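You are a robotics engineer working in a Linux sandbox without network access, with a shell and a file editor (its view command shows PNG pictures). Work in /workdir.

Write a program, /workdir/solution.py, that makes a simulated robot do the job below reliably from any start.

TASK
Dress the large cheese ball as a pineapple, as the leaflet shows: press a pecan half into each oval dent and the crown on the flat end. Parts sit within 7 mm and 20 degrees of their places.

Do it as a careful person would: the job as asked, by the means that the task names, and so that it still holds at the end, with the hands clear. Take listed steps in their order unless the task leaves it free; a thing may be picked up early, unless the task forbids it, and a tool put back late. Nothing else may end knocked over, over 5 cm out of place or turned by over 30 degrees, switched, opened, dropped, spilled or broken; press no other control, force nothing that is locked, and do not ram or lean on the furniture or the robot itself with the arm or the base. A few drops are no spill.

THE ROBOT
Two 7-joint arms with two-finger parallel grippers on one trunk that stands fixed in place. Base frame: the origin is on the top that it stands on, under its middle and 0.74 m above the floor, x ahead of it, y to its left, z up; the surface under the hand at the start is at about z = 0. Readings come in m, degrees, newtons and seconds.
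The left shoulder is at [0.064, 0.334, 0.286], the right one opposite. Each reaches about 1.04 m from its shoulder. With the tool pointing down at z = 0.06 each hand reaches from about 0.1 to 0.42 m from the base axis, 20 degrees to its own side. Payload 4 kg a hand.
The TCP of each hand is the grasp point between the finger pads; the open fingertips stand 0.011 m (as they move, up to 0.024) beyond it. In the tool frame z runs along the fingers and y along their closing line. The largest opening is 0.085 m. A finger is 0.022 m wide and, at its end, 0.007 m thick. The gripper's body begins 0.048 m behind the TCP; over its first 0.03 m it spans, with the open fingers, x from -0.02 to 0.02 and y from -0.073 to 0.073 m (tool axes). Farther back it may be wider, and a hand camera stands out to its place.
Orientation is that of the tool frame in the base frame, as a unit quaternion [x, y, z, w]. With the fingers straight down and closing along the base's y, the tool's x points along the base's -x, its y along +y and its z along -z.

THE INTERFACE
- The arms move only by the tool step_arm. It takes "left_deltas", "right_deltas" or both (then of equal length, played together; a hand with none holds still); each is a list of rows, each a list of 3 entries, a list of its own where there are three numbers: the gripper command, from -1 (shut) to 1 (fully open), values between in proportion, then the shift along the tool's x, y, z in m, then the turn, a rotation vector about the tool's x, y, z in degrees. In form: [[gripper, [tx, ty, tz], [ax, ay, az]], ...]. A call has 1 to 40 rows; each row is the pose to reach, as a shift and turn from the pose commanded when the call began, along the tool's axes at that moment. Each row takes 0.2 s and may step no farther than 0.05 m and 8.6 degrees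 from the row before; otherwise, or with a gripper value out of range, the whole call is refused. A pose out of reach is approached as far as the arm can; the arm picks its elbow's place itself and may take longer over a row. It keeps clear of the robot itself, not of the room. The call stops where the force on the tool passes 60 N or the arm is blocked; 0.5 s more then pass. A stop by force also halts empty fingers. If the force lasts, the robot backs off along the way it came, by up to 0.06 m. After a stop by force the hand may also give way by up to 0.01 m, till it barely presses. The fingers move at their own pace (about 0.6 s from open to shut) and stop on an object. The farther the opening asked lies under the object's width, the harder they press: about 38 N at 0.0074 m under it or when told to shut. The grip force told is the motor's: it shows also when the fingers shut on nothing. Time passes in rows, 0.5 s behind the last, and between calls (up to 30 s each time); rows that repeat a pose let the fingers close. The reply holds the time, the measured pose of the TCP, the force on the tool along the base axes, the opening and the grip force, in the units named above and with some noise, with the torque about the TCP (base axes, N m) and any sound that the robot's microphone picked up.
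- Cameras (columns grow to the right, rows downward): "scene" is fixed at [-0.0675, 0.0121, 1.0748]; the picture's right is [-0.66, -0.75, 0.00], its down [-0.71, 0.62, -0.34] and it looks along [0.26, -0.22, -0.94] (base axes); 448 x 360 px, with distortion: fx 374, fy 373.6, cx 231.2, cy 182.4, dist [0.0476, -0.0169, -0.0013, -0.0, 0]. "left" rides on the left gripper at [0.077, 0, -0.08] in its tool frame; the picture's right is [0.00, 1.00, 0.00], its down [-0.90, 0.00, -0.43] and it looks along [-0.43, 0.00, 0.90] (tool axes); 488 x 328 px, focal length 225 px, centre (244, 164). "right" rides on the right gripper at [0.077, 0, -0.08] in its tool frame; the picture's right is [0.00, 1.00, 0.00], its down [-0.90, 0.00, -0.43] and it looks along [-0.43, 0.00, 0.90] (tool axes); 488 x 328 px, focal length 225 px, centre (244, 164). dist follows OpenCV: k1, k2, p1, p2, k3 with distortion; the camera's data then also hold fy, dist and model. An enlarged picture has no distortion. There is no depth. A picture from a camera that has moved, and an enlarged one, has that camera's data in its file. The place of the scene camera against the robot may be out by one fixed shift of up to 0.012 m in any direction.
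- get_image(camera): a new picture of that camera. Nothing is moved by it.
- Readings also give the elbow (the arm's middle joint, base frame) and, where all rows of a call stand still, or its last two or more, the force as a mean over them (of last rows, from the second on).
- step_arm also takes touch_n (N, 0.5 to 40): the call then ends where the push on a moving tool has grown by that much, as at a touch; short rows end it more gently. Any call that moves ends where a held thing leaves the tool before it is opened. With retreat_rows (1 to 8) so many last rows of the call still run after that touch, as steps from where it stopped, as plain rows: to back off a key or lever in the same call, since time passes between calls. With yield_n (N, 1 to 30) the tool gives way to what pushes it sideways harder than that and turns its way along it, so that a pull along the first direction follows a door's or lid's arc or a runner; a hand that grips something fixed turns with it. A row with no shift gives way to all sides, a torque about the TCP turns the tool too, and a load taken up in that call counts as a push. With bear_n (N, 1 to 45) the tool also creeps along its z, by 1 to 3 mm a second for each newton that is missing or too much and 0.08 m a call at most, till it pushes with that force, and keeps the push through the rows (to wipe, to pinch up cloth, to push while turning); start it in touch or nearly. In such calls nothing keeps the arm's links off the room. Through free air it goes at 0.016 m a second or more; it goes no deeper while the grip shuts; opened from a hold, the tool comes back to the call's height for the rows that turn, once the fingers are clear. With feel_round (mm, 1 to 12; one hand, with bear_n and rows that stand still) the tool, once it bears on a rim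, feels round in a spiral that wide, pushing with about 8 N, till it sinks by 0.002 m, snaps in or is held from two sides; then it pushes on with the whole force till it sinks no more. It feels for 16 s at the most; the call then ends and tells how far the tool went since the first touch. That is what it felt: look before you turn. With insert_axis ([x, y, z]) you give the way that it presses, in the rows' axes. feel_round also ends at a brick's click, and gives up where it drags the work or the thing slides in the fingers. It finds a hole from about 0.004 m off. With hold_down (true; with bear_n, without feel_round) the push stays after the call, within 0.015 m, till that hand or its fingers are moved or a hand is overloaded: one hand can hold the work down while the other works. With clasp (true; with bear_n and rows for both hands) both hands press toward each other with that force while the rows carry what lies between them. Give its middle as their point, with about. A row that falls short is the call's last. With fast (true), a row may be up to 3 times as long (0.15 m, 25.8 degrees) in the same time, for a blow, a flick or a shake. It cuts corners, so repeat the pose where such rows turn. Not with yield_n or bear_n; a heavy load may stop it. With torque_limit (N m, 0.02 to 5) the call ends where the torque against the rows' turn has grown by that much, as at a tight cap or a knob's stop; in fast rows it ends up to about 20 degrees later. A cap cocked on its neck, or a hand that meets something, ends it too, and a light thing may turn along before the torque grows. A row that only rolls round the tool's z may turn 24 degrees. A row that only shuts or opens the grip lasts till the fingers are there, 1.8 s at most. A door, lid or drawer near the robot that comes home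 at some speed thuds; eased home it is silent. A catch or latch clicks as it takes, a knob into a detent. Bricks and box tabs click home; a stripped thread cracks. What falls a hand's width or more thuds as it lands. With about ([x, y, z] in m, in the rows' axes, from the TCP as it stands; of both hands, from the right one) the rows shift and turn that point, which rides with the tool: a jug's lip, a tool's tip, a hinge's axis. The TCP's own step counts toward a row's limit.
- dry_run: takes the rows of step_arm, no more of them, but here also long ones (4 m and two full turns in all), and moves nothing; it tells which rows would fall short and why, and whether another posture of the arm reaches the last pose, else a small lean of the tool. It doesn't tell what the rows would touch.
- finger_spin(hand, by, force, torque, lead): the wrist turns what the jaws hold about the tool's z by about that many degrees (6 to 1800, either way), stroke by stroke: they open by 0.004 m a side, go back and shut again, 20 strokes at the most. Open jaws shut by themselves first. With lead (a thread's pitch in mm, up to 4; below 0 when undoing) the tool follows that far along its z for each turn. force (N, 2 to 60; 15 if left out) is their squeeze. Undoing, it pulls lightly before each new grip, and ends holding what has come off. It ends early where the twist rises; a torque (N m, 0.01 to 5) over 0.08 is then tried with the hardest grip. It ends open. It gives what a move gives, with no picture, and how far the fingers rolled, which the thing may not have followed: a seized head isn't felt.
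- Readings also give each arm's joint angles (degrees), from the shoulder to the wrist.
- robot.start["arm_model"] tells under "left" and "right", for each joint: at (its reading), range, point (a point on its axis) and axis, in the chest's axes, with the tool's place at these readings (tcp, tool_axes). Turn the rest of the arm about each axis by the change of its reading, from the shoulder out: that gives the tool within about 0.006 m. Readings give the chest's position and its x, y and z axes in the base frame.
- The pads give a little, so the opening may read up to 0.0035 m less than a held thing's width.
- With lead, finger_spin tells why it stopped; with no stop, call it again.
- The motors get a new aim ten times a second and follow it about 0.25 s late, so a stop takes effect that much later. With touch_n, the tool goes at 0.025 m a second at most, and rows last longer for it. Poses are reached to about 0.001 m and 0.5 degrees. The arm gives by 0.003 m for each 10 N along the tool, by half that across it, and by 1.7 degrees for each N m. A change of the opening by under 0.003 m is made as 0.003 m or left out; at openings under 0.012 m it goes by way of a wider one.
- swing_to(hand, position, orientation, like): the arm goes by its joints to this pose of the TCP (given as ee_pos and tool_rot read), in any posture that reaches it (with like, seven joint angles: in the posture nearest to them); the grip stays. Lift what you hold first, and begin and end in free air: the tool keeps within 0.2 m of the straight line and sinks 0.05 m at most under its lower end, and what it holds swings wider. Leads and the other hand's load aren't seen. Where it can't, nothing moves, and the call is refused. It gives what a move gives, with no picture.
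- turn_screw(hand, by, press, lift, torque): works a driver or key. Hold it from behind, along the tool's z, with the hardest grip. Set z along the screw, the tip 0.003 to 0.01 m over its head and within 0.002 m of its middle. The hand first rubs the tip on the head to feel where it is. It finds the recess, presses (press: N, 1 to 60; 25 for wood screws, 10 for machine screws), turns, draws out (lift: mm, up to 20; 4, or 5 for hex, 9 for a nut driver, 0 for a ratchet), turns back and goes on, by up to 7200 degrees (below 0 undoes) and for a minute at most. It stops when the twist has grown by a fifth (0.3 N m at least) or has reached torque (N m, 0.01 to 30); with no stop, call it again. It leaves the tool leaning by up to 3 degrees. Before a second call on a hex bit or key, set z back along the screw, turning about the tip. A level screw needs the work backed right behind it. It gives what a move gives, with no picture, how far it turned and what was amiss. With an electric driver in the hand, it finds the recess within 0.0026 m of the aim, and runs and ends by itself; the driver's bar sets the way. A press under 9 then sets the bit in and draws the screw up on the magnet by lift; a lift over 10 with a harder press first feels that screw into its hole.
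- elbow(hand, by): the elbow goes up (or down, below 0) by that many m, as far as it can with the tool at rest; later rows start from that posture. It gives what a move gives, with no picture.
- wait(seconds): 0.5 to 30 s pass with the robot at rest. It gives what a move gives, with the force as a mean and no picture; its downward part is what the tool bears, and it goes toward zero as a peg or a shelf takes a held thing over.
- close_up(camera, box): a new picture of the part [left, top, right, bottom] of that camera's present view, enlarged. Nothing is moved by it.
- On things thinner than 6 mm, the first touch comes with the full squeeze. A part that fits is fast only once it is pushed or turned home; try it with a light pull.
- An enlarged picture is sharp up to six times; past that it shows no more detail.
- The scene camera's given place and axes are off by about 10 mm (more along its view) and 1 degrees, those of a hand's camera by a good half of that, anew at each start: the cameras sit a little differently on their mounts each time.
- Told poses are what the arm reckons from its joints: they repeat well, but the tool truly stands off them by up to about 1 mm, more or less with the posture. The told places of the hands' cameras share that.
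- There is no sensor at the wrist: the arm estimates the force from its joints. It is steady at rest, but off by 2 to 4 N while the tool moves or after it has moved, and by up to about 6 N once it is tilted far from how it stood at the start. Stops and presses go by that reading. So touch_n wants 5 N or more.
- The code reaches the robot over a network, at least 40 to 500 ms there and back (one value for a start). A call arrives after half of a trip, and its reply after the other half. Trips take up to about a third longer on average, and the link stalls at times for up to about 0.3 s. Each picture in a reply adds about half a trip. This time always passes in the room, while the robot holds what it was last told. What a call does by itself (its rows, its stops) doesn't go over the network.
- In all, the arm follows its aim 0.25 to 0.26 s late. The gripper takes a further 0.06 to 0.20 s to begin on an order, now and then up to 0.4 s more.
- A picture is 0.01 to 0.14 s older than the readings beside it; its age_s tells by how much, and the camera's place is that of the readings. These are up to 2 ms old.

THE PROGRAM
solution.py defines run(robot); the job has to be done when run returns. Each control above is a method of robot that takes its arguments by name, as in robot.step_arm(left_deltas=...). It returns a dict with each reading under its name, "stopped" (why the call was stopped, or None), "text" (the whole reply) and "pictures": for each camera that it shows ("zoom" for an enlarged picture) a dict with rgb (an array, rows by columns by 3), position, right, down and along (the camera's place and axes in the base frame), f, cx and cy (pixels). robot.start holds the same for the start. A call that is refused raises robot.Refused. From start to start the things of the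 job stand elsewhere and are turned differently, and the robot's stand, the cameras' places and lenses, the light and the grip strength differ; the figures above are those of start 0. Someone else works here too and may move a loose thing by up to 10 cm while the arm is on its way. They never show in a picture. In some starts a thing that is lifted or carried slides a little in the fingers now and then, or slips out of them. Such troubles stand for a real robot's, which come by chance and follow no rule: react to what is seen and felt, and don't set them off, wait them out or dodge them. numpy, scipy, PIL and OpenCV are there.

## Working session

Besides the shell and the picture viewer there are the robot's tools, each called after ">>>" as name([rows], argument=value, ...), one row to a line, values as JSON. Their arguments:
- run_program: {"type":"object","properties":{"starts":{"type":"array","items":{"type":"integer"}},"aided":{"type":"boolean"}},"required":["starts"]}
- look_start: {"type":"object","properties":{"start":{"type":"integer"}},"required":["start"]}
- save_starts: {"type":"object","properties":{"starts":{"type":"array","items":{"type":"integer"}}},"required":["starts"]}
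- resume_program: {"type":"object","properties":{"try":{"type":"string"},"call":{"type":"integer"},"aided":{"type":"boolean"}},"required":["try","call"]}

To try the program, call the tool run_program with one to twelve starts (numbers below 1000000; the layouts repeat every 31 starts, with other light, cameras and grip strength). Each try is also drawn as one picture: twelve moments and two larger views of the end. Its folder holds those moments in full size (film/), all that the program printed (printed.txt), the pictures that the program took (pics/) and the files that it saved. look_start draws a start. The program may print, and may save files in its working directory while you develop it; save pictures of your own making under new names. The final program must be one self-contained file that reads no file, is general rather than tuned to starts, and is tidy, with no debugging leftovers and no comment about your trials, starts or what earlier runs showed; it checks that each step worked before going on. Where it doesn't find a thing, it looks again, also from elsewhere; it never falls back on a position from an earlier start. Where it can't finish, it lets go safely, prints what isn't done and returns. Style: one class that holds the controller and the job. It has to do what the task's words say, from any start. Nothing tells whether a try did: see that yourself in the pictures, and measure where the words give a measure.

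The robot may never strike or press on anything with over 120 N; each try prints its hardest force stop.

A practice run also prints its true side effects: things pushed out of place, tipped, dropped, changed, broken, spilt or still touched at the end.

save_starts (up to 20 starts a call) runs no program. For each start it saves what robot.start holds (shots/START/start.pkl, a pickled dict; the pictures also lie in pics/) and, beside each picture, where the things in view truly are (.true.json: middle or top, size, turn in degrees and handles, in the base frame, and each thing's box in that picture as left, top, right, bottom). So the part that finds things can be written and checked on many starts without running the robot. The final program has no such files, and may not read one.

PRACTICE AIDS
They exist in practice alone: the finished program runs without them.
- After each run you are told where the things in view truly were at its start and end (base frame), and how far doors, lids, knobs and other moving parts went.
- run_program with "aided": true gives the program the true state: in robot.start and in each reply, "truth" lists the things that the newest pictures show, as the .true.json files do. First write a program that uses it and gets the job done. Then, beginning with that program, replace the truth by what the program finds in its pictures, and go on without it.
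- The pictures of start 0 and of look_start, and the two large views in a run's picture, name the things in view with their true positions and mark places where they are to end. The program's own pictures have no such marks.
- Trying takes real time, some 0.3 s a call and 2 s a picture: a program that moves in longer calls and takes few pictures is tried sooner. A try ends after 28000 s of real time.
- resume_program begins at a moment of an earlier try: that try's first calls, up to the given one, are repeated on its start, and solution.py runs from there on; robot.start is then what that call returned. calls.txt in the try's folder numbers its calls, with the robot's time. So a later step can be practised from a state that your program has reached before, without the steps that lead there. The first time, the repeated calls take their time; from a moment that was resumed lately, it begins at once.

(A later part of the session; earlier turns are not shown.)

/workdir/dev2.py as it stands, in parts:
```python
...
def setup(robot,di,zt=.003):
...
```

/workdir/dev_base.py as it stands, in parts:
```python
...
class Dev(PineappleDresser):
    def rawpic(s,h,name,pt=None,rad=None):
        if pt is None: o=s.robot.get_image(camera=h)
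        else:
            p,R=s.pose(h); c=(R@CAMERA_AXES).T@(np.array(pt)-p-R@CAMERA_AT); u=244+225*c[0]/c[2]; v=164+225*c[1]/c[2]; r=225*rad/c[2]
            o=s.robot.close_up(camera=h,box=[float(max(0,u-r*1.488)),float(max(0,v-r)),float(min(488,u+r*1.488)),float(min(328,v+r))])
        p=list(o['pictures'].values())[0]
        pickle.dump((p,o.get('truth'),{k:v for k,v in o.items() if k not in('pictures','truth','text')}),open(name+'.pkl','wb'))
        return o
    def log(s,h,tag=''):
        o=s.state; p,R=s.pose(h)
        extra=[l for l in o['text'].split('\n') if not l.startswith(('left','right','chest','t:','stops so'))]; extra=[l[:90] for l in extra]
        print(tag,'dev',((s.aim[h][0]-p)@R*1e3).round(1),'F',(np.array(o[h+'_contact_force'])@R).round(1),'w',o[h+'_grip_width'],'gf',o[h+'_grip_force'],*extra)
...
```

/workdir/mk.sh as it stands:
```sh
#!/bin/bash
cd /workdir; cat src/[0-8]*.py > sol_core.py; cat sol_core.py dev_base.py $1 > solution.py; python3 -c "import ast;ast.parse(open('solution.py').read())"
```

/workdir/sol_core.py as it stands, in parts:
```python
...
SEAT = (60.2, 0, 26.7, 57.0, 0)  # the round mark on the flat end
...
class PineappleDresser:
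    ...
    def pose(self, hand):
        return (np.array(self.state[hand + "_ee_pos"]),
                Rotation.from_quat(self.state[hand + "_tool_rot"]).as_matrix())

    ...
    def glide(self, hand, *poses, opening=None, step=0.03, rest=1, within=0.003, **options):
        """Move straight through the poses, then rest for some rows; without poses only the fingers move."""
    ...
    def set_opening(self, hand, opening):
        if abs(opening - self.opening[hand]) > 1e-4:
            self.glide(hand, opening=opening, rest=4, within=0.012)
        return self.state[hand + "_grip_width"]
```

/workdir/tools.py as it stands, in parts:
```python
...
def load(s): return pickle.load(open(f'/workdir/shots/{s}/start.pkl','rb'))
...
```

>>> run_program(starts=[0], aided=true)

```text
start 0: the program ran to its end; ended at 150 s after 139 calls; force stops 0; side effects: none; picture: runs/035_start0/film.png
truly, at the start (base frame, m): large cheese ball middle [0.361, -0.223, 0.029], turned -92.0 degrees; pecan half middle [0.399, -0.002, 0.005], turned -148.0 degrees; pecan half middle [0.337, -0.458, 0.013], turned 23.0 degrees; pecan half middle [0.371, 0.065, 0.009], turned -85.0 degrees; pecan half middle [0.166, -0.213, 0.005], turned -157.0 degrees; pecan half middle [0.448, 0.013, 0.005], turned 107.0 degrees; pecan half middle [0.503, -0.594, 0.005], turned -155.0 degrees; pecan half middle [0.415, 0.065, 0.005], turned 32.0 degrees; pecan half middle [0.504, -0.276, 0.005], turned -28.0 degrees; pecan half middle [0.359, 0.248, 0.005], turned 56.0 degrees; pecan half middle [0.5, -0.023, 0.005], turned 40.0 degrees; pecan half middle [0.188, -0.01, 0.005], turned 31.0 degrees; pecan half middle [0.37, -0.524, 0.013], turned -26.0 degrees; pineapple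 crown middle [0.498, -0.497, 0.05], turned 180.0 degrees; pecan board middle [0.344, -0.548, 0.004], turned -99.0 degrees; leaflet middle [0.636, -0.21, 0.133], turned -90.0 degrees
truly, at the end (base frame, m): large cheese ball middle [0.361, -0.223, 0.029], turned -92.0 degrees; pecan half middle [0.361, -0.198, 0.061], turned -92.0 degrees; pecan half middle [0.337, -0.458, 0.013], turned 23.0 degrees; pecan half middle [0.371, 0.065, 0.009], turned -85.0 degrees; pecan half middle [0.166, -0.213, 0.005], turned -157.0 degrees; pecan half middle [0.448, 0.013, 0.005], turned 107.0 degrees; pecan half middle [0.415, 0.065, 0.005], turned 32.0 degrees; pecan half middle [0.504, -0.276, 0.005], turned -28.0 degrees; pecan half middle [0.359, 0.248, 0.005], turned 56.0 degrees; pecan half middle [0.5, -0.023, 0.005], turned 40.0 degrees; pecan half middle [0.188, -0.01, 0.005], turned 31.0 degrees; pineapple crown middle [0.498, -0.497, 0.05], turned 180.0 degrees; leaflet middle [0.636, -0.21, 0.133], turned -90.0 degrees; pecan board middle [0.287, 0.124, 0.004], turned -92.0 degrees; pecan board middle [0.344, -0.548, 0.004], turned -99.0 degrees
seat 2.4 dev [-0.1  0.3  0.9] F [-0.9  1.9 -5.6] w 0.0144 gf 19.8
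light in-grip (aim,y,Fy,gf,moved)
     (2.0, 1.7, 0.1, 0.0, 0.0)
     (2.5, 2.5, 0.2, 0.1, 0.0)
     (3.0, 3.0, 0.0, 0.0, -0.1)
     (3.5, 3.0, 0.0, 0.0, -0.1)
     (4.0, 3.9, -0.7, 0.0, 0.1)
     (4.5, 3.9, -3.0, 0.3, 0.0)
     (5.0, 4.3, -1.2, 0.0, 1.1)
     (5.5, 5.9, -1.1, 0.0, 2.1)
top 2 9.4 dev [-0.3  0.2  3.1] F [ 0.8  2.7 -9.3] w 0.0 gf 1.9
top 2 (aim,y,Fy,gf,moved)
     (2.0, 2.1, -0.1, 0.0, 0.0)
     (2.5, 2.1, -0.1, 0.0, 0.0)
     (3.0, 3.5, 1.3, 0.0, 0.0)
     (3.5, 3.5, 1.2, 0.0, 0.0)
     (4.0, 3.5, 1.2, 0.1, 0.0)
     (4.5, 4.6, -0.6, 0.8, 0.3)
     (5.0, 4.7, -0.7, 0.2, 0.3)
     (5.5, 5.9, 1.1, 0.0, 2.3)
top 4 9.2 dev [-0.4 -0.   4.9] F [  0.5   1.9 -12.5] w 0.0 gf 1.0
top 4 (aim,y,Fy,gf,moved)
     (2.0, 2.5, 0.2, 0.1, 0.2)
     (2.5, 2.5, 0.2, 0.0, 0.2)
     (3.0, 2.9, -0.1, 0.2, 0.1)
     (3.5, 3.0, -0.0, 0.2, 0.2)
     (4.0, 4.2, 1.1, 0.5, 0.2)
     (4.5, 4.2, 1.0, 0.2, 0.2)
     (5.0, 4.4, -0.3, 0.9, 1.4)
top 7 9.0 dev [0.1 0.6 7.7] F [  2.8   4.1 -20.3] w 0.0014 gf 1.8
top 7 (aim,y,Fy,gf,moved)
     (2.0, 2.0, -0.4, 0.1, 0.3)
     (2.5, 2.6, 0.2, 0.1, -0.0)
     (3.0, 2.6, 0.2, 0.0, -0.0)
     (3.5, 3.4, 0.5, 0.1, 0.4)
     (4.0, 4.0, 1.7, 0.0, 0.1)
     (4.5, 4.0, 1.7, 0.1, 0.1)
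     (5.0, 4.5, -1.8, 1.3, 0.3)
     (5.5, 5.3, 1.1, 0.2, 2.2)
top 11 8.8 dev [-0.2  0.8 11.5] F [  2.3   4.1 -26.5] w 0.0022 gf 1.7
top 11 (aim,y,Fy,gf,moved)
     (2.0, 1.8, 0.3, 0.1, 0.0)
     (2.5, 1.8, 0.3, 0.1, 0.1)
     (3.0, 3.3, 0.8, 0.0, 0.1)
     (3.5, 3.5, 1.3, 0.0, 0.3)
     (4.0, 4.1, 0.5, 0.1, 0.2)
     (4.5, 4.1, 0.5, 0.3, 0.2)
     (5.0, 4.8, 1.0, 0.2, 1.3)
```

```bash
cd /workdir && cat dev_exp.py > dev2.py; cat >> dev2.py <<'EOF'
def run(robot):
    d,h,c,n,R=setup(robot,0)
    def depth(): return round(((d.pose(h)[0]-c)@n-.024)*1e3,1)
    def at(mm,y=0,x=0): return (c+n*(.024+mm/1000)+R[:,1]*y/1000+R[:,0]*x/1000,R)
    def look(name):
        o=d.rawpic(h,name,c,.02); p=o['pictures']['zoom']; im=cv2.GaussianBlur(p['rgb'].astype(float),(0,0),1.5)
        m=(im[...,0]>1.35*im[...,1])&(im[...,0]>1.5*im[...,2]); m[:60]=0; m[125:]=0
        v,u=np.nonzero(m); ray=np.array(p['along'])+np.array(p['right'])*(u.mean()-p['cx'])/p['f']+np.array(p['down'])*(v.mean()-p['cy'])/p['f']
        P=np.array(p['position']); X=P+ray*((c+n*.005-P)@n)/(ray@n)
        return round((X-c)@R[:,1]*1e3,2)
    st={'y':0,'off':None}
    def probe(tag):
        d.set_opening(h,.023); d.glide(h,at(3,st['y']),rest=1); y0=look('a'); out=[]
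        if st['off'] is None: st['off']=y0
        yp=y0-st['off']; s=-1 if yp>0 else 1
        for y in np.arange(2.6,7.1,.3):
            d.glide(h,at(3,yp+s*y),rest=1,within=.02); o=d.state
            out.append('%.1f/%.1f/%.1f/%.1f'%(s*((d.pose(h)[0]-c)@R[:,1]*1e3-yp),s*np.array(o[h+'_contact_force'])@R[:,1],o[h+'_grip_force'],mv:=s*(look('a')-y0)))
            if abs(mv)>1.5: break
        print(tag,'y/F/gf/moved',*out)
        st['y']=yp+s*mv
        d.glide(h,at(3,st['y']),rest=1,within=.02)
    d.glide(h,at(4),rest=1)
    probe('dropped'); probe('again'); probe('again')
    for push in (-.5,.3,1,2,4,0.3,1,2,4):
        d.glide(h,at(20,st['y'])); d.set_opening(h,.007)
        d.glide(h,at(11,st['y']),rest=0); d.glide(h,at(8.8-push,st['y']),step=.002,rest=2,within=.03); d.log(h,f'top {push} {depth()}')
        try: d.glide(h,at(20,st['y']),step=.004,within=.03)
        except Setback as e: print(e); d.glide(h,at(20,st['y']))
        probe(f'  top {push}'); probe('  again')
EOF
./mk.sh dev2.py
```

```text
(no output)
```

>>> run_program(starts=[0], aided=true)

```text
start 0: the program ran to its end; ended at 406 s after 541 calls; force stops 0; side effects: none; picture: runs/036_start0/film.png
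truly, at the start (base frame, m): large cheese ball middle [0.361, -0.223, 0.029], turned -92.0 degrees; pecan half middle [0.399, -0.002, 0.005], turned -148.0 degrees; pecan half middle [0.337, -0.458, 0.013], turned 23.0 degrees; pecan half middle [0.371, 0.065, 0.009], turned -85.0 degrees; pecan half middle [0.166, -0.213, 0.005], turned -157.0 degrees; pecan half middle [0.448, 0.013, 0.005], turned 107.0 degrees; pecan half middle [0.503, -0.594, 0.005], turned -155.0 degrees; pecan half middle [0.415, 0.065, 0.005], turned 32.0 degrees; pecan half middle [0.504, -0.276, 0.005], turned -28.0 degrees; pecan half middle [0.359, 0.248, 0.005], turned 56.0 degrees; pecan half middle [0.5, -0.023, 0.005], turned 40.0 degrees; pecan half middle [0.188, -0.01, 0.005], turned 31.0 degrees; pecan half middle [0.37, -0.524, 0.013], turned -26.0 degrees; pineapple crown middle [0.498, -0.497, 0.05], turned 180.0 degrees; pecan board middle [0.344, -0.548, 0.004], turned -99.0 degrees; leaflet middle [0.636, -0.21, 0.133], turned -90.0 degrees
truly, at the end (base frame, m): large cheese ball middle [0.361, -0.223, 0.029], turned -92.0 degrees; pecan half middle [0.362, -0.199, 0.061], turned -92.0 degrees; pecan half middle [0.337, -0.458, 0.013], turned 23.0 degrees; pecan half middle [0.371, 0.065, 0.009], turned -85.0 degrees; pecan half middle [0.166, -0.213, 0.005], turned -157.0 degrees; pecan half middle [0.448, 0.013, 0.005], turned 107.0 degrees; pecan half middle [0.415, 0.065, 0.005], turned 32.0 degrees; pecan half middle [0.504, -0.276, 0.005], turned -28.0 degrees; pecan half middle [0.359, 0.248, 0.005], turned 56.0 degrees; pecan half middle [0.5, -0.023, 0.005], turned 40.0 degrees; pecan half middle [0.188, -0.01, 0.005], turned 31.0 degrees; pineapple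 crown middle [0.498, -0.497, 0.05], turned 180.0 degrees; leaflet middle [0.636, -0.21, 0.133], turned -90.0 degrees; pecan board middle [0.287, 0.124, 0.004], turned -92.0 degrees; pecan board middle [0.344, -0.548, 0.004], turned -99.0 degrees
 -5.2] w 0.0068 gf 0.9
  top 2 y/F/gf/moved 2.3/-1.4/0.0/-0.0 2.3/-1.4/0.0/-0.0 2.3/-1.5/0.2/-0.0 3.9/-0.4/0.1/1.3 3.8/-0.4/0.0/1.2 3.8/-0.4/0.0/1.2 3.8/-0.4/0.1/1.2 4.5/-1.3/0.0/1.5
  again y/F/gf/moved 2.5/0.6/0.0/-0.2 2.5/0.6/0.1/-0.2 2.5/0.6/0.1/-0.2 3.9/0.3/0.0/1.2 3.8/0.3/0.1/1.3 3.8/0.3/0.1/1.3 3.8/0.3/0.1/1.2 3.8/0.3/0.1/1.2 4.5/-1.2/0.1/1.7
top 4 8.1 dev [0.1 0.6 3.3] F [  0.1   1.  -14.5] w 0.0122 gf 6.1
  top 4 y/F/gf/moved 2.3/-0.6/0.1/0.0 2.9/1.1/0.0/0.1 3.3/-0.2/0.0/-0.1 3.3/-0.2/0.0/-0.1 3.3/-0.2/0.0/-0.1 4.5/0.5/0.1/0.5 4.4/0.4/0.1/0.5 4.9/0.7/0.0/1.2 4.9/0.8/0.1/1.2 5.5/0.8/0.0/1.8
  again y/F/gf/moved 2.7/0.7/0.0/0.1 2.6/0.7/0.0/0.1 3.2/-0.1/0.1/0.2 3.2/-0.1/0.1/0.2 4.1/0.0/0.1/0.1 4.0/0.0/0.1/0.1 4.1/0.0/0.1/0.1 4.0/0.0/0.0/0.1 5.3/-0.3/0.1/1.7
top 0.3 9.5 dev [0.1 0.5 1. ] F [-1.7  0.6 -2.8] w 0.0072 gf 0.0
  top 0.3 y/F/gf/moved 2.5/-0.8/0.1/0.1 2.5/-0.8/0.0/0.1 3.1/-1.1/0.1/-0.0 4.1/-1.1/0.1/0.8 3.8/-1.5/0.0/0.8 3.8/-1.6/0.0/0.8 3.8/-1.6/0.0/0.8 4.5/-0.5/0.0/1.4 5.4/0.4/0.1/2.2
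  again y/F/gf/moved 2.9/0.6/0.0/0.3 3.0/0.6/0.0/0.3 3.0/0.6/0.1/0.3 3.7/-0.6/0.0/0.3 3.5/-0.5/0.1/0.3 3.5/-0.6/0.0/0.4 4.2/-1.3/0.0/0.4 5.1/-0.4/0.0/0.8 5.0/-0.4/0.0/0.8 5.0/-0.4/0.1/0.8 5.0/-0.4/0.0/0.8 5.7/2.0/0.0/2.3
top 1 9.1 dev [-0.3 -0.2  1.3] F [ 1.3  1.8 -4. ] w 0.0068 gf 0.4
  top 1 y/F/gf/moved 2.1/-0.7/0.0/-0.1 2.7/0.0/0.5/-0.1 2.7/0.1/0.7/-0.1 2.9/-1.8/0.6/-0.1 2.9/-2.2/0.9/-0.1 2.9/-2.3/1.1/-0.1 4.3/-1.9/0.1/2.9
  again y/F/gf/moved 2.6/0.3/0.1/0.0 2.5/0.2/0.1/0.1 3.3/0.3/0.0/0.0 3.3/0.3/0.1/0.1 3.9/1.0/0.0/0.3 3.9/1.0/0.1/0.3 5.0/0.0/0.1/0.8 4.9/0.1/0.0/0.8 4.9/0.0/0.1/0.8 5.4/-1.7/0.1/1.5
top 2 9.2 dev [0.2 0.9 2.4] F [ 1.3 -0.7 -5.9] w 0.0061 gf 0.0
  top 2 y/F/gf/moved 2.8/1.5/0.1/0.1 2.8/1.5/0.1/0.1 2.8/1.4/0.0/0.2 4.2/-0.2/0.0/0.0 4.2/-0.2/0.0/0.0 4.2/-0.2/0.1/0.0 4.2/-0.2/0.1/0.0 4.2/-0.2/0.2/0.0 4.5/-2.3/1.1/0.1 4.5/-2.3/1.8/0.2 4.5/-2.3/1.7/0.2 6.5/-1.6/0.1/2.4
  again y/F/gf/moved 2.3/0.1/0.1/0.1 2.3/0.1/0.0/0.1 2.3/-0.0/0.0/0.1 3.1/0.2/0.1/0.8 3.2/0.1/0.2/0.8 4.0/-0.4/0.1/1.2 4.3/0.4/0.1/1.5 4.2/0.5/0.1/1.5 4.2/0.5/0.0/1.5 4.2/0.5/0.1/1.5 5.1/-0.7/0.1/2.3
top 4 9.0 dev [-0.1  0.2  4.2] F [ -0.1   1.  -10.5] w 0.0065 gf 1.3
  top 4 y/F/gf/moved 2.5/0.7/0.0/-0.0 2.5/0.7/0.0/-0.0 3.1/-0.1/0.1/0.0 3.8/-0.4/0.0/-0.2 3.7/-0.3/0.1/-0.2 3.7/-0.4/0.2/-0.2 3.7/-0.4/0.1/-0.2 5.6/0.1/0.1/1.6
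  again y/F/gf/moved 2.1/-1.5/0.1/0.0 2.5/-1.6/0.1/-0.1 3.3/-1.0/0.0/0.3 3.3/-0.9/0.1/0.4 3.3/-0.9/0.1/0.4 4.0/-1.2/0.1/0.9 3.9/-1.2/0.0/0.8 4.7/-1.0/0.0/1.7
```

```bash
cd /workdir; head -16 runs/036*/printed.txt | cut -c1-260
```

```text
dropped y/F/gf/moved 2.4/1.9/0.1/-0.2 2.8/0.5/0.1/-0.1 2.8/0.4/0.0/-0.1 3.9/0.8/0.0/-0.1 3.8/0.9/0.1/-0.0 3.8/0.8/0.0/-0.0 3.8/0.8/0.0/-0.0 5.3/-0.5/0.1/0.7 5.2/-0.5/0.0/0.7 5.2/-0.4/0.0/0.7 5.2/-0.4/0.1/0.7 6.7/-0.6/0.0/2.1
again y/F/gf/moved 2.1/-0.7/0.1/-0.2 2.2/-0.7/0.1/-0.1 2.8/-0.9/0.0/0.7 2.9/-0.8/0.2/0.8 3.7/0.2/0.1/0.7 4.4/-0.4/0.0/1.2 4.3/-0.5/0.0/1.2 4.3/-0.6/0.1/1.2 4.3/-0.5/0.0/1.2 5.1/-0.9/0.0/1.8
again y/F/gf/moved 2.2/0.2/0.0/0.3 2.8/-1.5/0.1/0.0 3.7/-0.6/0.0/0.2 3.6/-0.7/0.1/0.2 3.6/-0.7/0.1/0.2 3.6/-0.7/0.0/0.2 5.1/-0.2/0.1/0.5 5.0/-0.2/0.1/0.5 5.0/-0.3/0.0/0.6 5.0/-0.2/0.1/0.5 5.0/-0.2/0.1/0.6 6.5/-0.1/0.1/2.2
top -0.5 9.4 dev [-0.5 -0.3  0.1] F [ 0.6  1.1 -1.8] w 0.0076 gf 0.3
  top -0.5 y/F/gf/moved 2.2/-1.2/0.1/0.2 3.1/-1.4/0.1/0.1 3.0/-1.5/0.0/0.1 3.4/-1.7/0.1/0.2 3.4/-1.9/0.9/0.2 3.7/-3.3/1.2/0.1 4.3/-2.1/0.1/1.6
  again y/F/gf/moved 2.6/-1.1/0.2/0.1 2.6/-1.1/0.0/0.0 2.6/-1.1/0.0/0.1 3.3/0.6/0.0/0.4 4.2/-0.2/0.1/0.8 4.1/-0.2/0.1/0.8 4.1/-0.2/0.1/0.8 4.1/-0.2/0.1/0.8 5.5/-1.2/0.0/2.3
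top 0.3 9.3 dev [-0.3  0.1  0.8] F [ 0.1  0.9 -3.4] w 0.0072 gf 0.5
  top 0.3 y/F/gf/moved 2.4/1.9/0.2/0.4 3.1/1.4/0.1/0.4 3.1/1.5/0.0/0.4 4.0/0.0/0.1/0.4 4.0/0.1/0.1/0.4 4.0/0.1/0.0/0.4 4.0/0.1/0.1/0.4 4.6/-1.0/0.4/0.5 4.6/-0.9/0.3/0.5 6.1/0.1/0.1/2.2
  again y/F/gf/moved 2.4/1.1/0.1/0.1 2.4/1.1/0.0/0.1 2.4/1.2/0.2/0.1 4.0/0.9/0.1/0.2 4.0/0.9/0.0/0.2 4.0/1.0/0.0/0.2 4.0/0.9/0.1/0.2 4.6/0.7/0.0/0.6 5.1/1.0/0.1/1.2 5.1/1.0/0.1/1.2 5.1/1.0/0.1/1.2 6.0/1.0/0.0/2.0
top 1 9.6 dev [0.3 0.2 1.8] F [-1.9 -1.2 -3.3] w 0.0065 gf 0.1
  top 1 y/F/gf/moved 2.3/-0.1/0.0/0.4 2.2/0.0/0.0/0.3 2.2/-0.1/0.1/0.3 3.6/-1.5/0.2/0.3 3.5/-1.3/0.1/0.4 3.5/-1.3/0.5/0.4 4.2/-2.2/0.1/1.2 4.1/-2.2/0.0/1.2 4.7/-1.6/0.0/1.9
  again y/F/gf/moved 2.7/-1.4/0.0/0.3 2.7/-1.4/0.1/0.3 2.7/-1.4/0.2/0.3 4.0/-0.1/0.1/0.2 4.0/-0.0/0.0/0.1 4.0/-0.0/0.0/0.2 4.0/-0.1/0.0/0.2 4.0/-0.1/0.2/0.2 5.4/0.9/0.0/1.1 5.4/0.9/0.1/1.1 5.4/0.9/0.1/1.1 5.4/0.9/0.0/1.1 6.3/0.9/0.0/2.0
top 2 9.4 dev [ 0.2 -0.2  2.6] F [ 0.7  1.  -5.2] w 0.0068 gf 0.9
  top 2 y/F/gf/moved 2.3/-1.4/0.0/-0.0 2.3/-1.4/0.0/-0.0 2.3/-1.5/0.2/-0.0 3.9/-0.4/0.1/1.3 3.8/-0.4/0.0/1.2 3.8/-0.4/0.0/1.2 3.8/-0.4/0.1/1.2 4.5/-1.3/0.0/1.5
  again y/F/gf/moved 2.5/0.6/0.0/-0.2 2.5/0.6/0.1/-0.2 2.5/0.6/0.1/-0.2 3.9/0.3/0.0/1.2 3.8/0.3/0.1/1.3 3.8/0.3/0.1/1.3 3.8/0.3/0.1/1.2 3.8/0.3/0.1/1.2 4.5/-1.2/0.1/1.7
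top 4 8.1 dev [0.1 0.6 3.3] F [  0.1   1.  -14.5] w 0.0122 gf 6.1
```

```bash
cd /workdir
python3 - <<'EOF'
from tools import *
from scipy.spatial.transform import Rotation
np.set_printoptions(suppress=True,precision=3,linewidth=170)
for s in range(0,31,2):
    st=load(s); p=st['pictures']['left']; R=Rotation.from_quat(st['left_tool_rot']).as_matrix()
    sc=st['pictures']['scene']
    print(s,p['rgb'].shape,round(p['f'],1),p['cx'],p['cy'],R.T@(np.array(p['position'])-st['left_ee_pos']),R.T@np.array(p['along']),[k for k in p if k not in('rgb','position','right','down','along','f','cx','cy')],'| scene',sc['rgb'].shape[:2],round(sc['f']),np.array(sc['position']),np.array(sc['along']), np.array(st['left_ee_pos']),np.array(st['right_ee_pos']))
print(load(0)['pictures']['scene'].keys())
EOF
cat recon.py | head -80
```

```text
0 (328, 488, 3) 225.0 244.0 164.0 [ 0.077 -0.    -0.08 ] [-0.432 -0.002  0.902] ['age_s'] | scene (360, 448) 374 [-0.068  0.012  1.075] [ 0.255 -0.222 -0.941] [ 0.454 -0.075  0.359] [ 0.413 -0.457  0.299]
2 (328, 488, 3) 225.0 244.0 164.0 [ 0.077 -0.001 -0.08 ] [-0.431  0.001  0.902] ['age_s'] | scene (360, 448) 484 [-0.436  1.787  0.693] [ 0.342 -0.901 -0.267] [ 0.376 -0.022  0.255] [ 0.469 -0.468  0.251]
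4 (328, 488, 3) 225.0 244.0 164.0 [ 0.076  0.    -0.08 ] [-0.43   0.002  0.903] ['age_s'] | scene (360, 448) 386 [-0.301 -0.172  0.902] [ 0.563  0.067 -0.824] [0.458 0.04  0.359] [ 0.46  -0.425  0.351]
6 (328, 488, 3) 225.0 244.0 164.0 [ 0.077  0.001 -0.08 ] [-0.431  0.001  0.902] ['age_s'] | scene (360, 448) 484 [-0.253 -0.914  1.027] [ 0.452  0.543 -0.708] [ 0.372 -0.056  0.278] [ 0.491 -0.601  0.267]
8 (328, 488, 3) 225.0 244.0 164.0 [ 0.077  0.001 -0.081] [-0.431 -0.002  0.902] ['age_s'] | scene (360, 448) 192 [-0.083 -0.027  0.787] [ 0.484 -0.172 -0.858] [ 0.376 -0.     0.265] [ 0.391 -0.49   0.347]
10 (328, 488, 3) 225.0 244.0 164.0 [ 0.077 -0.    -0.08 ] [-0.428  0.001  0.904] ['age_s'] | scene (360, 448) 340 [-0.074 -0.107  1.037] [ 0.339 -0.047 -0.94 ] [ 0.541 -0.045  0.286] [ 0.365 -0.524  0.346]
12 (328, 488, 3) 225.0 244.0 164.0 [ 0.077 -0.    -0.08 ] [-0.429 -0.002  0.903] ['age_s'] | scene (360, 448) 405 [0.142 0.701 0.388] [ 0.16  -0.92  -0.357] [ 0.543 -0.009  0.336] [ 0.389 -0.49   0.359]
14 (328, 488, 3) 225.0 244.0 164.0 [ 0.077 -0.001 -0.08 ] [-0.43  -0.001  0.903] ['age_s'] | scene (360, 448) 201 [-0.084 -0.031  0.788] [ 0.48  -0.196 -0.855] [ 0.54  -0.063  0.302] [ 0.476 -0.622  0.272]
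16 (328, 488, 3) 225.0 244.0 164.0 [ 0.077 -0.001 -0.08 ] [-0.43  -0.002  0.903] ['age_s'] | scene (360, 448) 412 [ 0.009 -0.146  1.033] [ 0.304 -0.074 -0.95 ] [ 0.374 -0.045  0.351] [ 0.413 -0.576  0.316]
18 (328, 488, 3) 225.0 244.0 164.0 [ 0.078  0.    -0.08 ] [-0.43  -0.     0.903] ['age_s'] | scene (360, 448) 396 [0.092 0.024 1.102] [ 0.247 -0.214 -0.945] [ 0.542 -0.038  0.299] [ 0.417 -0.63   0.269]
20 (328, 488, 3) 225.0 244.0 164.0 [ 0.077  0.    -0.08 ] [-0.432 -0.001  0.902] ['age_s'] | scene (360, 448) 417 [-0.141 -0.034  1.068] [ 0.347 -0.107 -0.932] [ 0.452 -0.083  0.341] [ 0.381 -0.494  0.338]
22 (328, 488, 3) 225.0 244.0 164.0 [ 0.077 -0.    -0.08 ] [-0.431 -0.001  0.903] ['age_s'] | scene (360, 448) 460 [-0.178 -0.371  1.416] [ 0.321  0.104 -0.941] [ 0.46  -0.004  0.359] [ 0.43  -0.619  0.263]
24 (328, 488, 3) 225.0 244.0 164.0 [ 0.078  0.    -0.08 ] [-0.431  0.     0.902] ['age_s'] | scene (360, 448) 422 [ 0.045 -0.064  1.063] [ 0.271 -0.103 -0.957] [ 0.541 -0.058  0.292] [ 0.389 -0.492  0.325]
26 (328, 488, 3) 225.0 244.0 164.0 [ 0.077  0.    -0.08 ] [-0.429 -0.     0.903] ['age_s'] | scene (360, 448) 318 [-0.012  0.064  1.093] [ 0.225 -0.09  -0.97 ] [0.543 0.005 0.288] [ 0.47  -0.425  0.281]
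28 (328, 488, 3) 225.0 244.0 164.0 [ 0.077  0.001 -0.079] [-0.431  0.     0.902] ['age_s'] | scene (360, 448) 419 [-0.158  0.095  1.115] [ 0.36  -0.123 -0.925] [0.46 0.01 0.36] [ 0.443 -0.392  0.291]
30 (328, 488, 3) 225.0 244.0 164.0 [ 0.077 -0.    -0.08 ] [-0.432 -0.001  0.902] ['age_s'] | scene (360, 448) 408 [-0.053 -0.847  0.78 ] [ 0.365  0.589 -0.722] [ 0.372 -0.057  0.332] [ 0.402 -0.481  0.359]
dict_keys(['position', 'right', 'down', 'along', 'f', 'cx', 'cy', 'fy', 'dist', 'model', 'age_s', 'rgb'])
from tools import *
from scipy.optimize import least_squares
from scipy.spatial.transform import Rotation as Rot
from scipy.ndimage import map_coordinates
np.set_printoptions(precision=4,suppress=True,linewidth=150)
def ovals(rgb):
    f=cv2.GaussianBlur(rgb.astype(np.float32),(0,0),0.8)+1
    r=f[...,2]/f[...,0]
    ball=(f[...,1]/f[...,0]>0.85)&(r<0.9)&(f[...,0]>60)
    t=cv2.threshold((r[ball]*255).astype(np.uint8),0,255,cv2.THRESH_OTSU)[0]/255
    m=((r<t)&(f[...,1]/f[...,0]>0.7)).astype(np.uint8)
    m=cv2.morphologyEx(m,cv2.MORPH_OPEN,np.ones((5,5)))
    out=[]
    for c in cv2.findContours(m,cv2.RETR_EXTERNAL,cv2.CHAIN_APPROX_NONE)[0]:
        if len(c)<40: continue
        e=cv2.fitEllipse(c); a=cv2.contourArea(c)
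        if abs(a/(np.pi*e[1][0]*e[1][1]/4)-1)<0.03 and 300<a<9000 and c.min()>1 and c[...,1].max()<326: out.append(e)
    return out
def rim(rgb,e):
    g=cv2.GaussianBlur(rgb[...,1].astype(np.float32),(0,0),0.7)
    t=np.linspace(0,2*np.pi,48,endpoint=False); a=np.radians(e[2]); R=np.array([[np.cos(a),-np.sin(a)],[np.sin(a),np.cos(a)]])
    p=np.c_[np.cos(t)*e[1][0]/2,np.sin(t)*e[1][1]/2]@R.T+e[0]
    n=np.c_[np.cos(t)/e[1][0],np.sin(t)/e[1][1]]@R.T; n/=np.linalg.norm(n,axis=1)[:,None]
    s=np.arange(-5,3,.1); q=p[:,None]+n[:,None]*s[None,:,None]
    v=map_coordinates(g,[q[...,1],q[...,0]],order=3,mode='nearest')
    return p+n*s[v.argmin(1)][:,None]
def cam(p): return p['position'],Rot.from_matrix(np.c_[p['right'],p['down'],p['along']]).as_matrix()
def rays(p,uv,cal=np.zeros(6)):
    o,R=cam(p); o=o+R@cal[:3]; R=R@Rot.from_rotvec(cal[3:]).as_matrix()
    d=np.c_[(uv[:,0]+.5-p['cx'])/p['f'],(uv[:,1]+.5-p['cy'])/p['f'],np.ones(len(uv))]@R.T
    return o,d/np.linalg.norm(d,axis=1)[:,None]
def recon(run,names,C,yaw,init=None):
    Rb=Rot.from_euler('z',yaw,degrees=True).as_matrix(); C=np.array([C[0],C[1],0])
    obs=[]
    for n in names:
        try: p=rd(run,n)
        except FileNotFoundError: continue
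        for e in ovals(p['rgb']):
            pts=rim(p['rgb'],e); o,d=rays(p,np.array([e[0]]))
            o=Rb.T@(o-C); d=d[0]@Rb
            ts=np.arange(.05,.5,.0005); X=o+ts[:,None]*d
            ins=(((X-[-.04,0,.012])/[.105,.062,.045])**2).sum(1)<1
            ins&=X[:,0]<.055
            if ins.any(): obs.append((p,pts,X[ins.argmax()],n))
    cl=[];idx=[]
    for p,pts,X,n in obs:
        d=[np.linalg.norm((np.mean(c,0)-X)) for c in cl]
        if d and min(d)<.014: cl[int(np.argmin(d))].append(X); idx.append(int(np.argmin(d)))
        else: cl.append([X]); idx.append(len(cl)-1)
    good=[i for i in range(len(cl)) if len(cl[i])>=3]
    obs=[(o,good.index(i)) for o,i in zip(obs,idx) if i in good]
    x0=[np.zeros(6)]
    for i in good:
        X=np.mean(cl[i],0); n=(X-[-.04,0,.012])/np.array([.105,.062,.045])**2; n/=np.linalg.norm(n)
        if X[0]>.045: n=np.array([1,0,.2])
        x0.append(np.r_[X,0,np.arctan2(n[0],np.hypot(n[1],n[2])),np.arctan2(-n[1],n[2]),.0165,.0105])
    def res(x):
        r=[]
        for (p,pts,_,_),i in obs:
            m=x[6+8*i:14+8*i]; R=Rot.from_euler('zyx',m[3:6]).as_matrix()
            o,d=rays(p,pts,x[:6]); o=Rb.T@(o-C); d=d@Rb
            X=o+d*(((m[:3]-o)@R[:,2])/(d@R[:,2]))[:,None]; L=(X-m[:3])@R
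            r.append((np.hypot(L[:,0]/m[6],L[:,1]/m[7])-1)*12*np.abs(d@R[:,2])**.5)
        return np.concatenate(r+[x[:3]*20,x[3:6]*10])
    s=least_squares(res,np.concatenate(x0),loss='soft_l1',f_scale=.2,x_scale='jac',max_nfev=25)
    print('rms',np.sqrt(np.mean(s.fun**2)),'cal',s.x[:3]*1e3,np.degrees(s.x[3:6]))
    M=s.x[6:].reshape(-1,8); cnt=[len(cl[i]) for i in good]
    o=np.lexsort((M[:,0],np.round(M[:,1]/.023)))
    for i in o: print(cnt[i],(M[i,:3]*1e3).round(1),np.degrees(M[i,3:6]).round(1),(M[i,6:]*1e3).round(2))
    return M[o]
if __name__=='__main__':
    M=recon(5,['b%d'%i for i in range(8)]+['e0','e1'],[.361,-.223],-92); np.save('M0.npy',M)
```

View /workdir/v/scenes0.png

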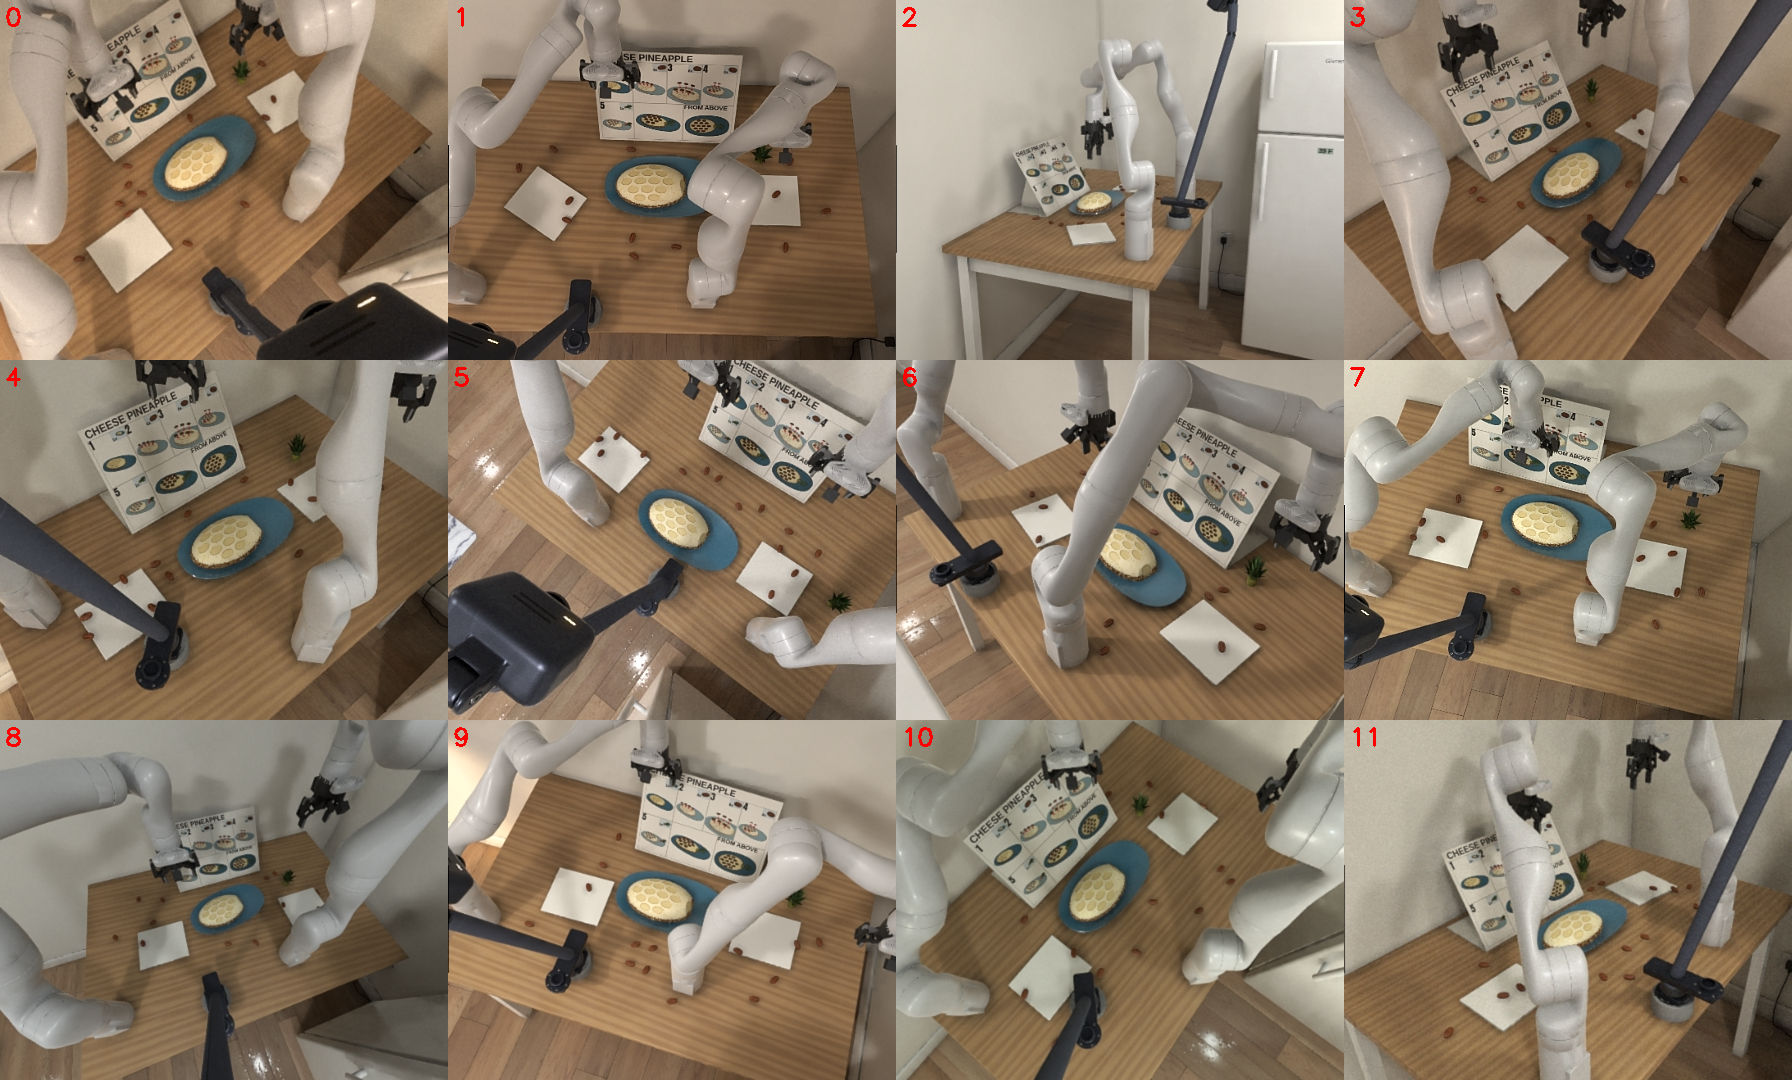

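```bash
cd /workdir && ls && wc -l src/* && cat src/00_head.py src/05_init.py
```

```text
M0.npy
base.py
dev1.py
dev2.py
dev_base.py
dev_exp.py
mk.sh
pics
plot_layouts.py
recon.py
recon2.py
runs
shots
sol_core.py
solution.py
src
start0
t.py
tools.py
v
   58 src/00_head.py
   12 src/05_init.py
  399 src/10_motion.py
  469 total
"""Dress the cheese ball as a pineapple: 14 pecan halves, row by row, then the crown.

Lengths are in metres. A pose is a pair (position, rotation matrix) in the base frame.
"""
import cv2
import numpy as np
from scipy.ndimage import map_coordinates
from scipy.optimize import least_squares
from scipy.spatial.transform import Rotation

HANDS = ("left", "right")
OTHER = {"left": "right", "right": "left"}
UP = np.array([0.0, 0.0, 1.0])
DOWN = np.diag([-1.0, 1.0, -1.0])  # fingers straight down, closing along y

# The hand.
FULL_OPENING = 0.085
CAMERA_AT = np.array([0.077, 0.0, -0.08])
CAMERA_AXES = Rotation.from_matrix(np.array([[0, 1, 0], [-0.9, 0, -0.43], [-0.43, 0, 0.9]]).T).as_matrix()
HAND_SPHERES = np.array([  # x, y, z, radius in the tool frame
    [0, 0, -0.078, 0.034], [0, 0.046, -0.088, 0.025], [0, -0.046, -0.088, 0.025],
    [0, 0, -0.128, 0.041], [0, 0, -0.165, 0.040], [0, 0, -0.205, 0.040], [0, 0, -0.250, 0.042],
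    [0.080, 0, -0.104, 0.026], [-0.041, 0, -0.113, 0.024],
    [0.055, 0.024, -0.164, 0.028], [0.055, -0.024, -0.164, 0.028]])

# The mast of the robot's head, as capsules: one end, other end, radius.
MAST = [((0, 0, 0), (0, 0, 0.05), 0.054), ((-0.125, 0, 0.103), (0.075, 0, 0.103), 0.031),
        ((0, 0, 0.11), (-0.16, 0, 0.80), 0.024), ((-0.16, -0.05, 0.95), (-0.16, 0.05, 0.95), 0.16)]

# The ball in the platter's frame (x towards the flat end), in the leaflet's order.
# Each dent: x, y, z in mm, then pitch and roll of its floor in degrees.
DENTS = [(-25.6, 0, 56.6, 1.6, 0), (-67.6, 0, 54.3, -8.7, 0),
         (16.4, 0, 51.8, 12.2, 0), (-109.7, 0, 43.4, -23.0, 0),
         (-46.6, 25.8, 52.8, -3.6, -17.0), (-46.6, -25.8, 52.8, -3.6, 17.0),
         (-4.6, 25.8, 51.5, 7.1, -17.2), (-4.6, -25.8, 51.5, 7.1, 17.2),
         (-88.5, 25.7, 46.2, -15.6, -19.5), (-88.5, -25.7, 46.2, -15.6, 19.5),
         (-25.6, 48.5, 42.6, 1.9, -36.3), (-25.6, -48.5, 42.6, 1.9, 36.3),
         (-67.4, 48.6, 39.6, -9.8, -38.8), (-67.4, -48.6, 39.6, -9.8, 38.8)]
DENT_RADII = (0.0165, 0.0100)
SEAT = (60.2, 0, 26.7, 57.0, 0)  # the round mark on the flat end
BALL_CENTRE = np.array([-0.032, 0.0, 0.012])
BALL_RADII = np.array([0.107, 0.068, 0.046])
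PLATTER_RADII = np.array([0.18, 0.10])

# The leaflet leans back from its front edge; the wall stands behind it.
LEAFLET_WIDTH = 0.42
LEAFLET_LENGTH = 0.30
LEAFLET_LEAN = np.radians(28.3)
WALL_BEHIND_LEAFLET = 0.21


class Setback(Exception):
    """A step could not be done as planned."""


class PineappleDresser:
    """Controls both arms and does the job."""

    def __init__(self, robot):
        self.robot = robot
        self.state = robot.start
        self.random = np.random.default_rng(1)
        self.chain = {hand: self.read_chain(hand) for hand in HANDS}
        self.aim = {hand: self.pose(hand) for hand in HANDS}
        self.opening = {hand: FULL_OPENING for hand in HANDS}
        self.mount_error = {hand: np.zeros(6) for hand in HANDS}
        self.leaflet = None  # pose of the middle of its front edge, x towards the wall
        self.platter = None  # pose of its middle on the table
        self.crown_axis = None  # both ends of the crown's core, for keeping clear of it
```

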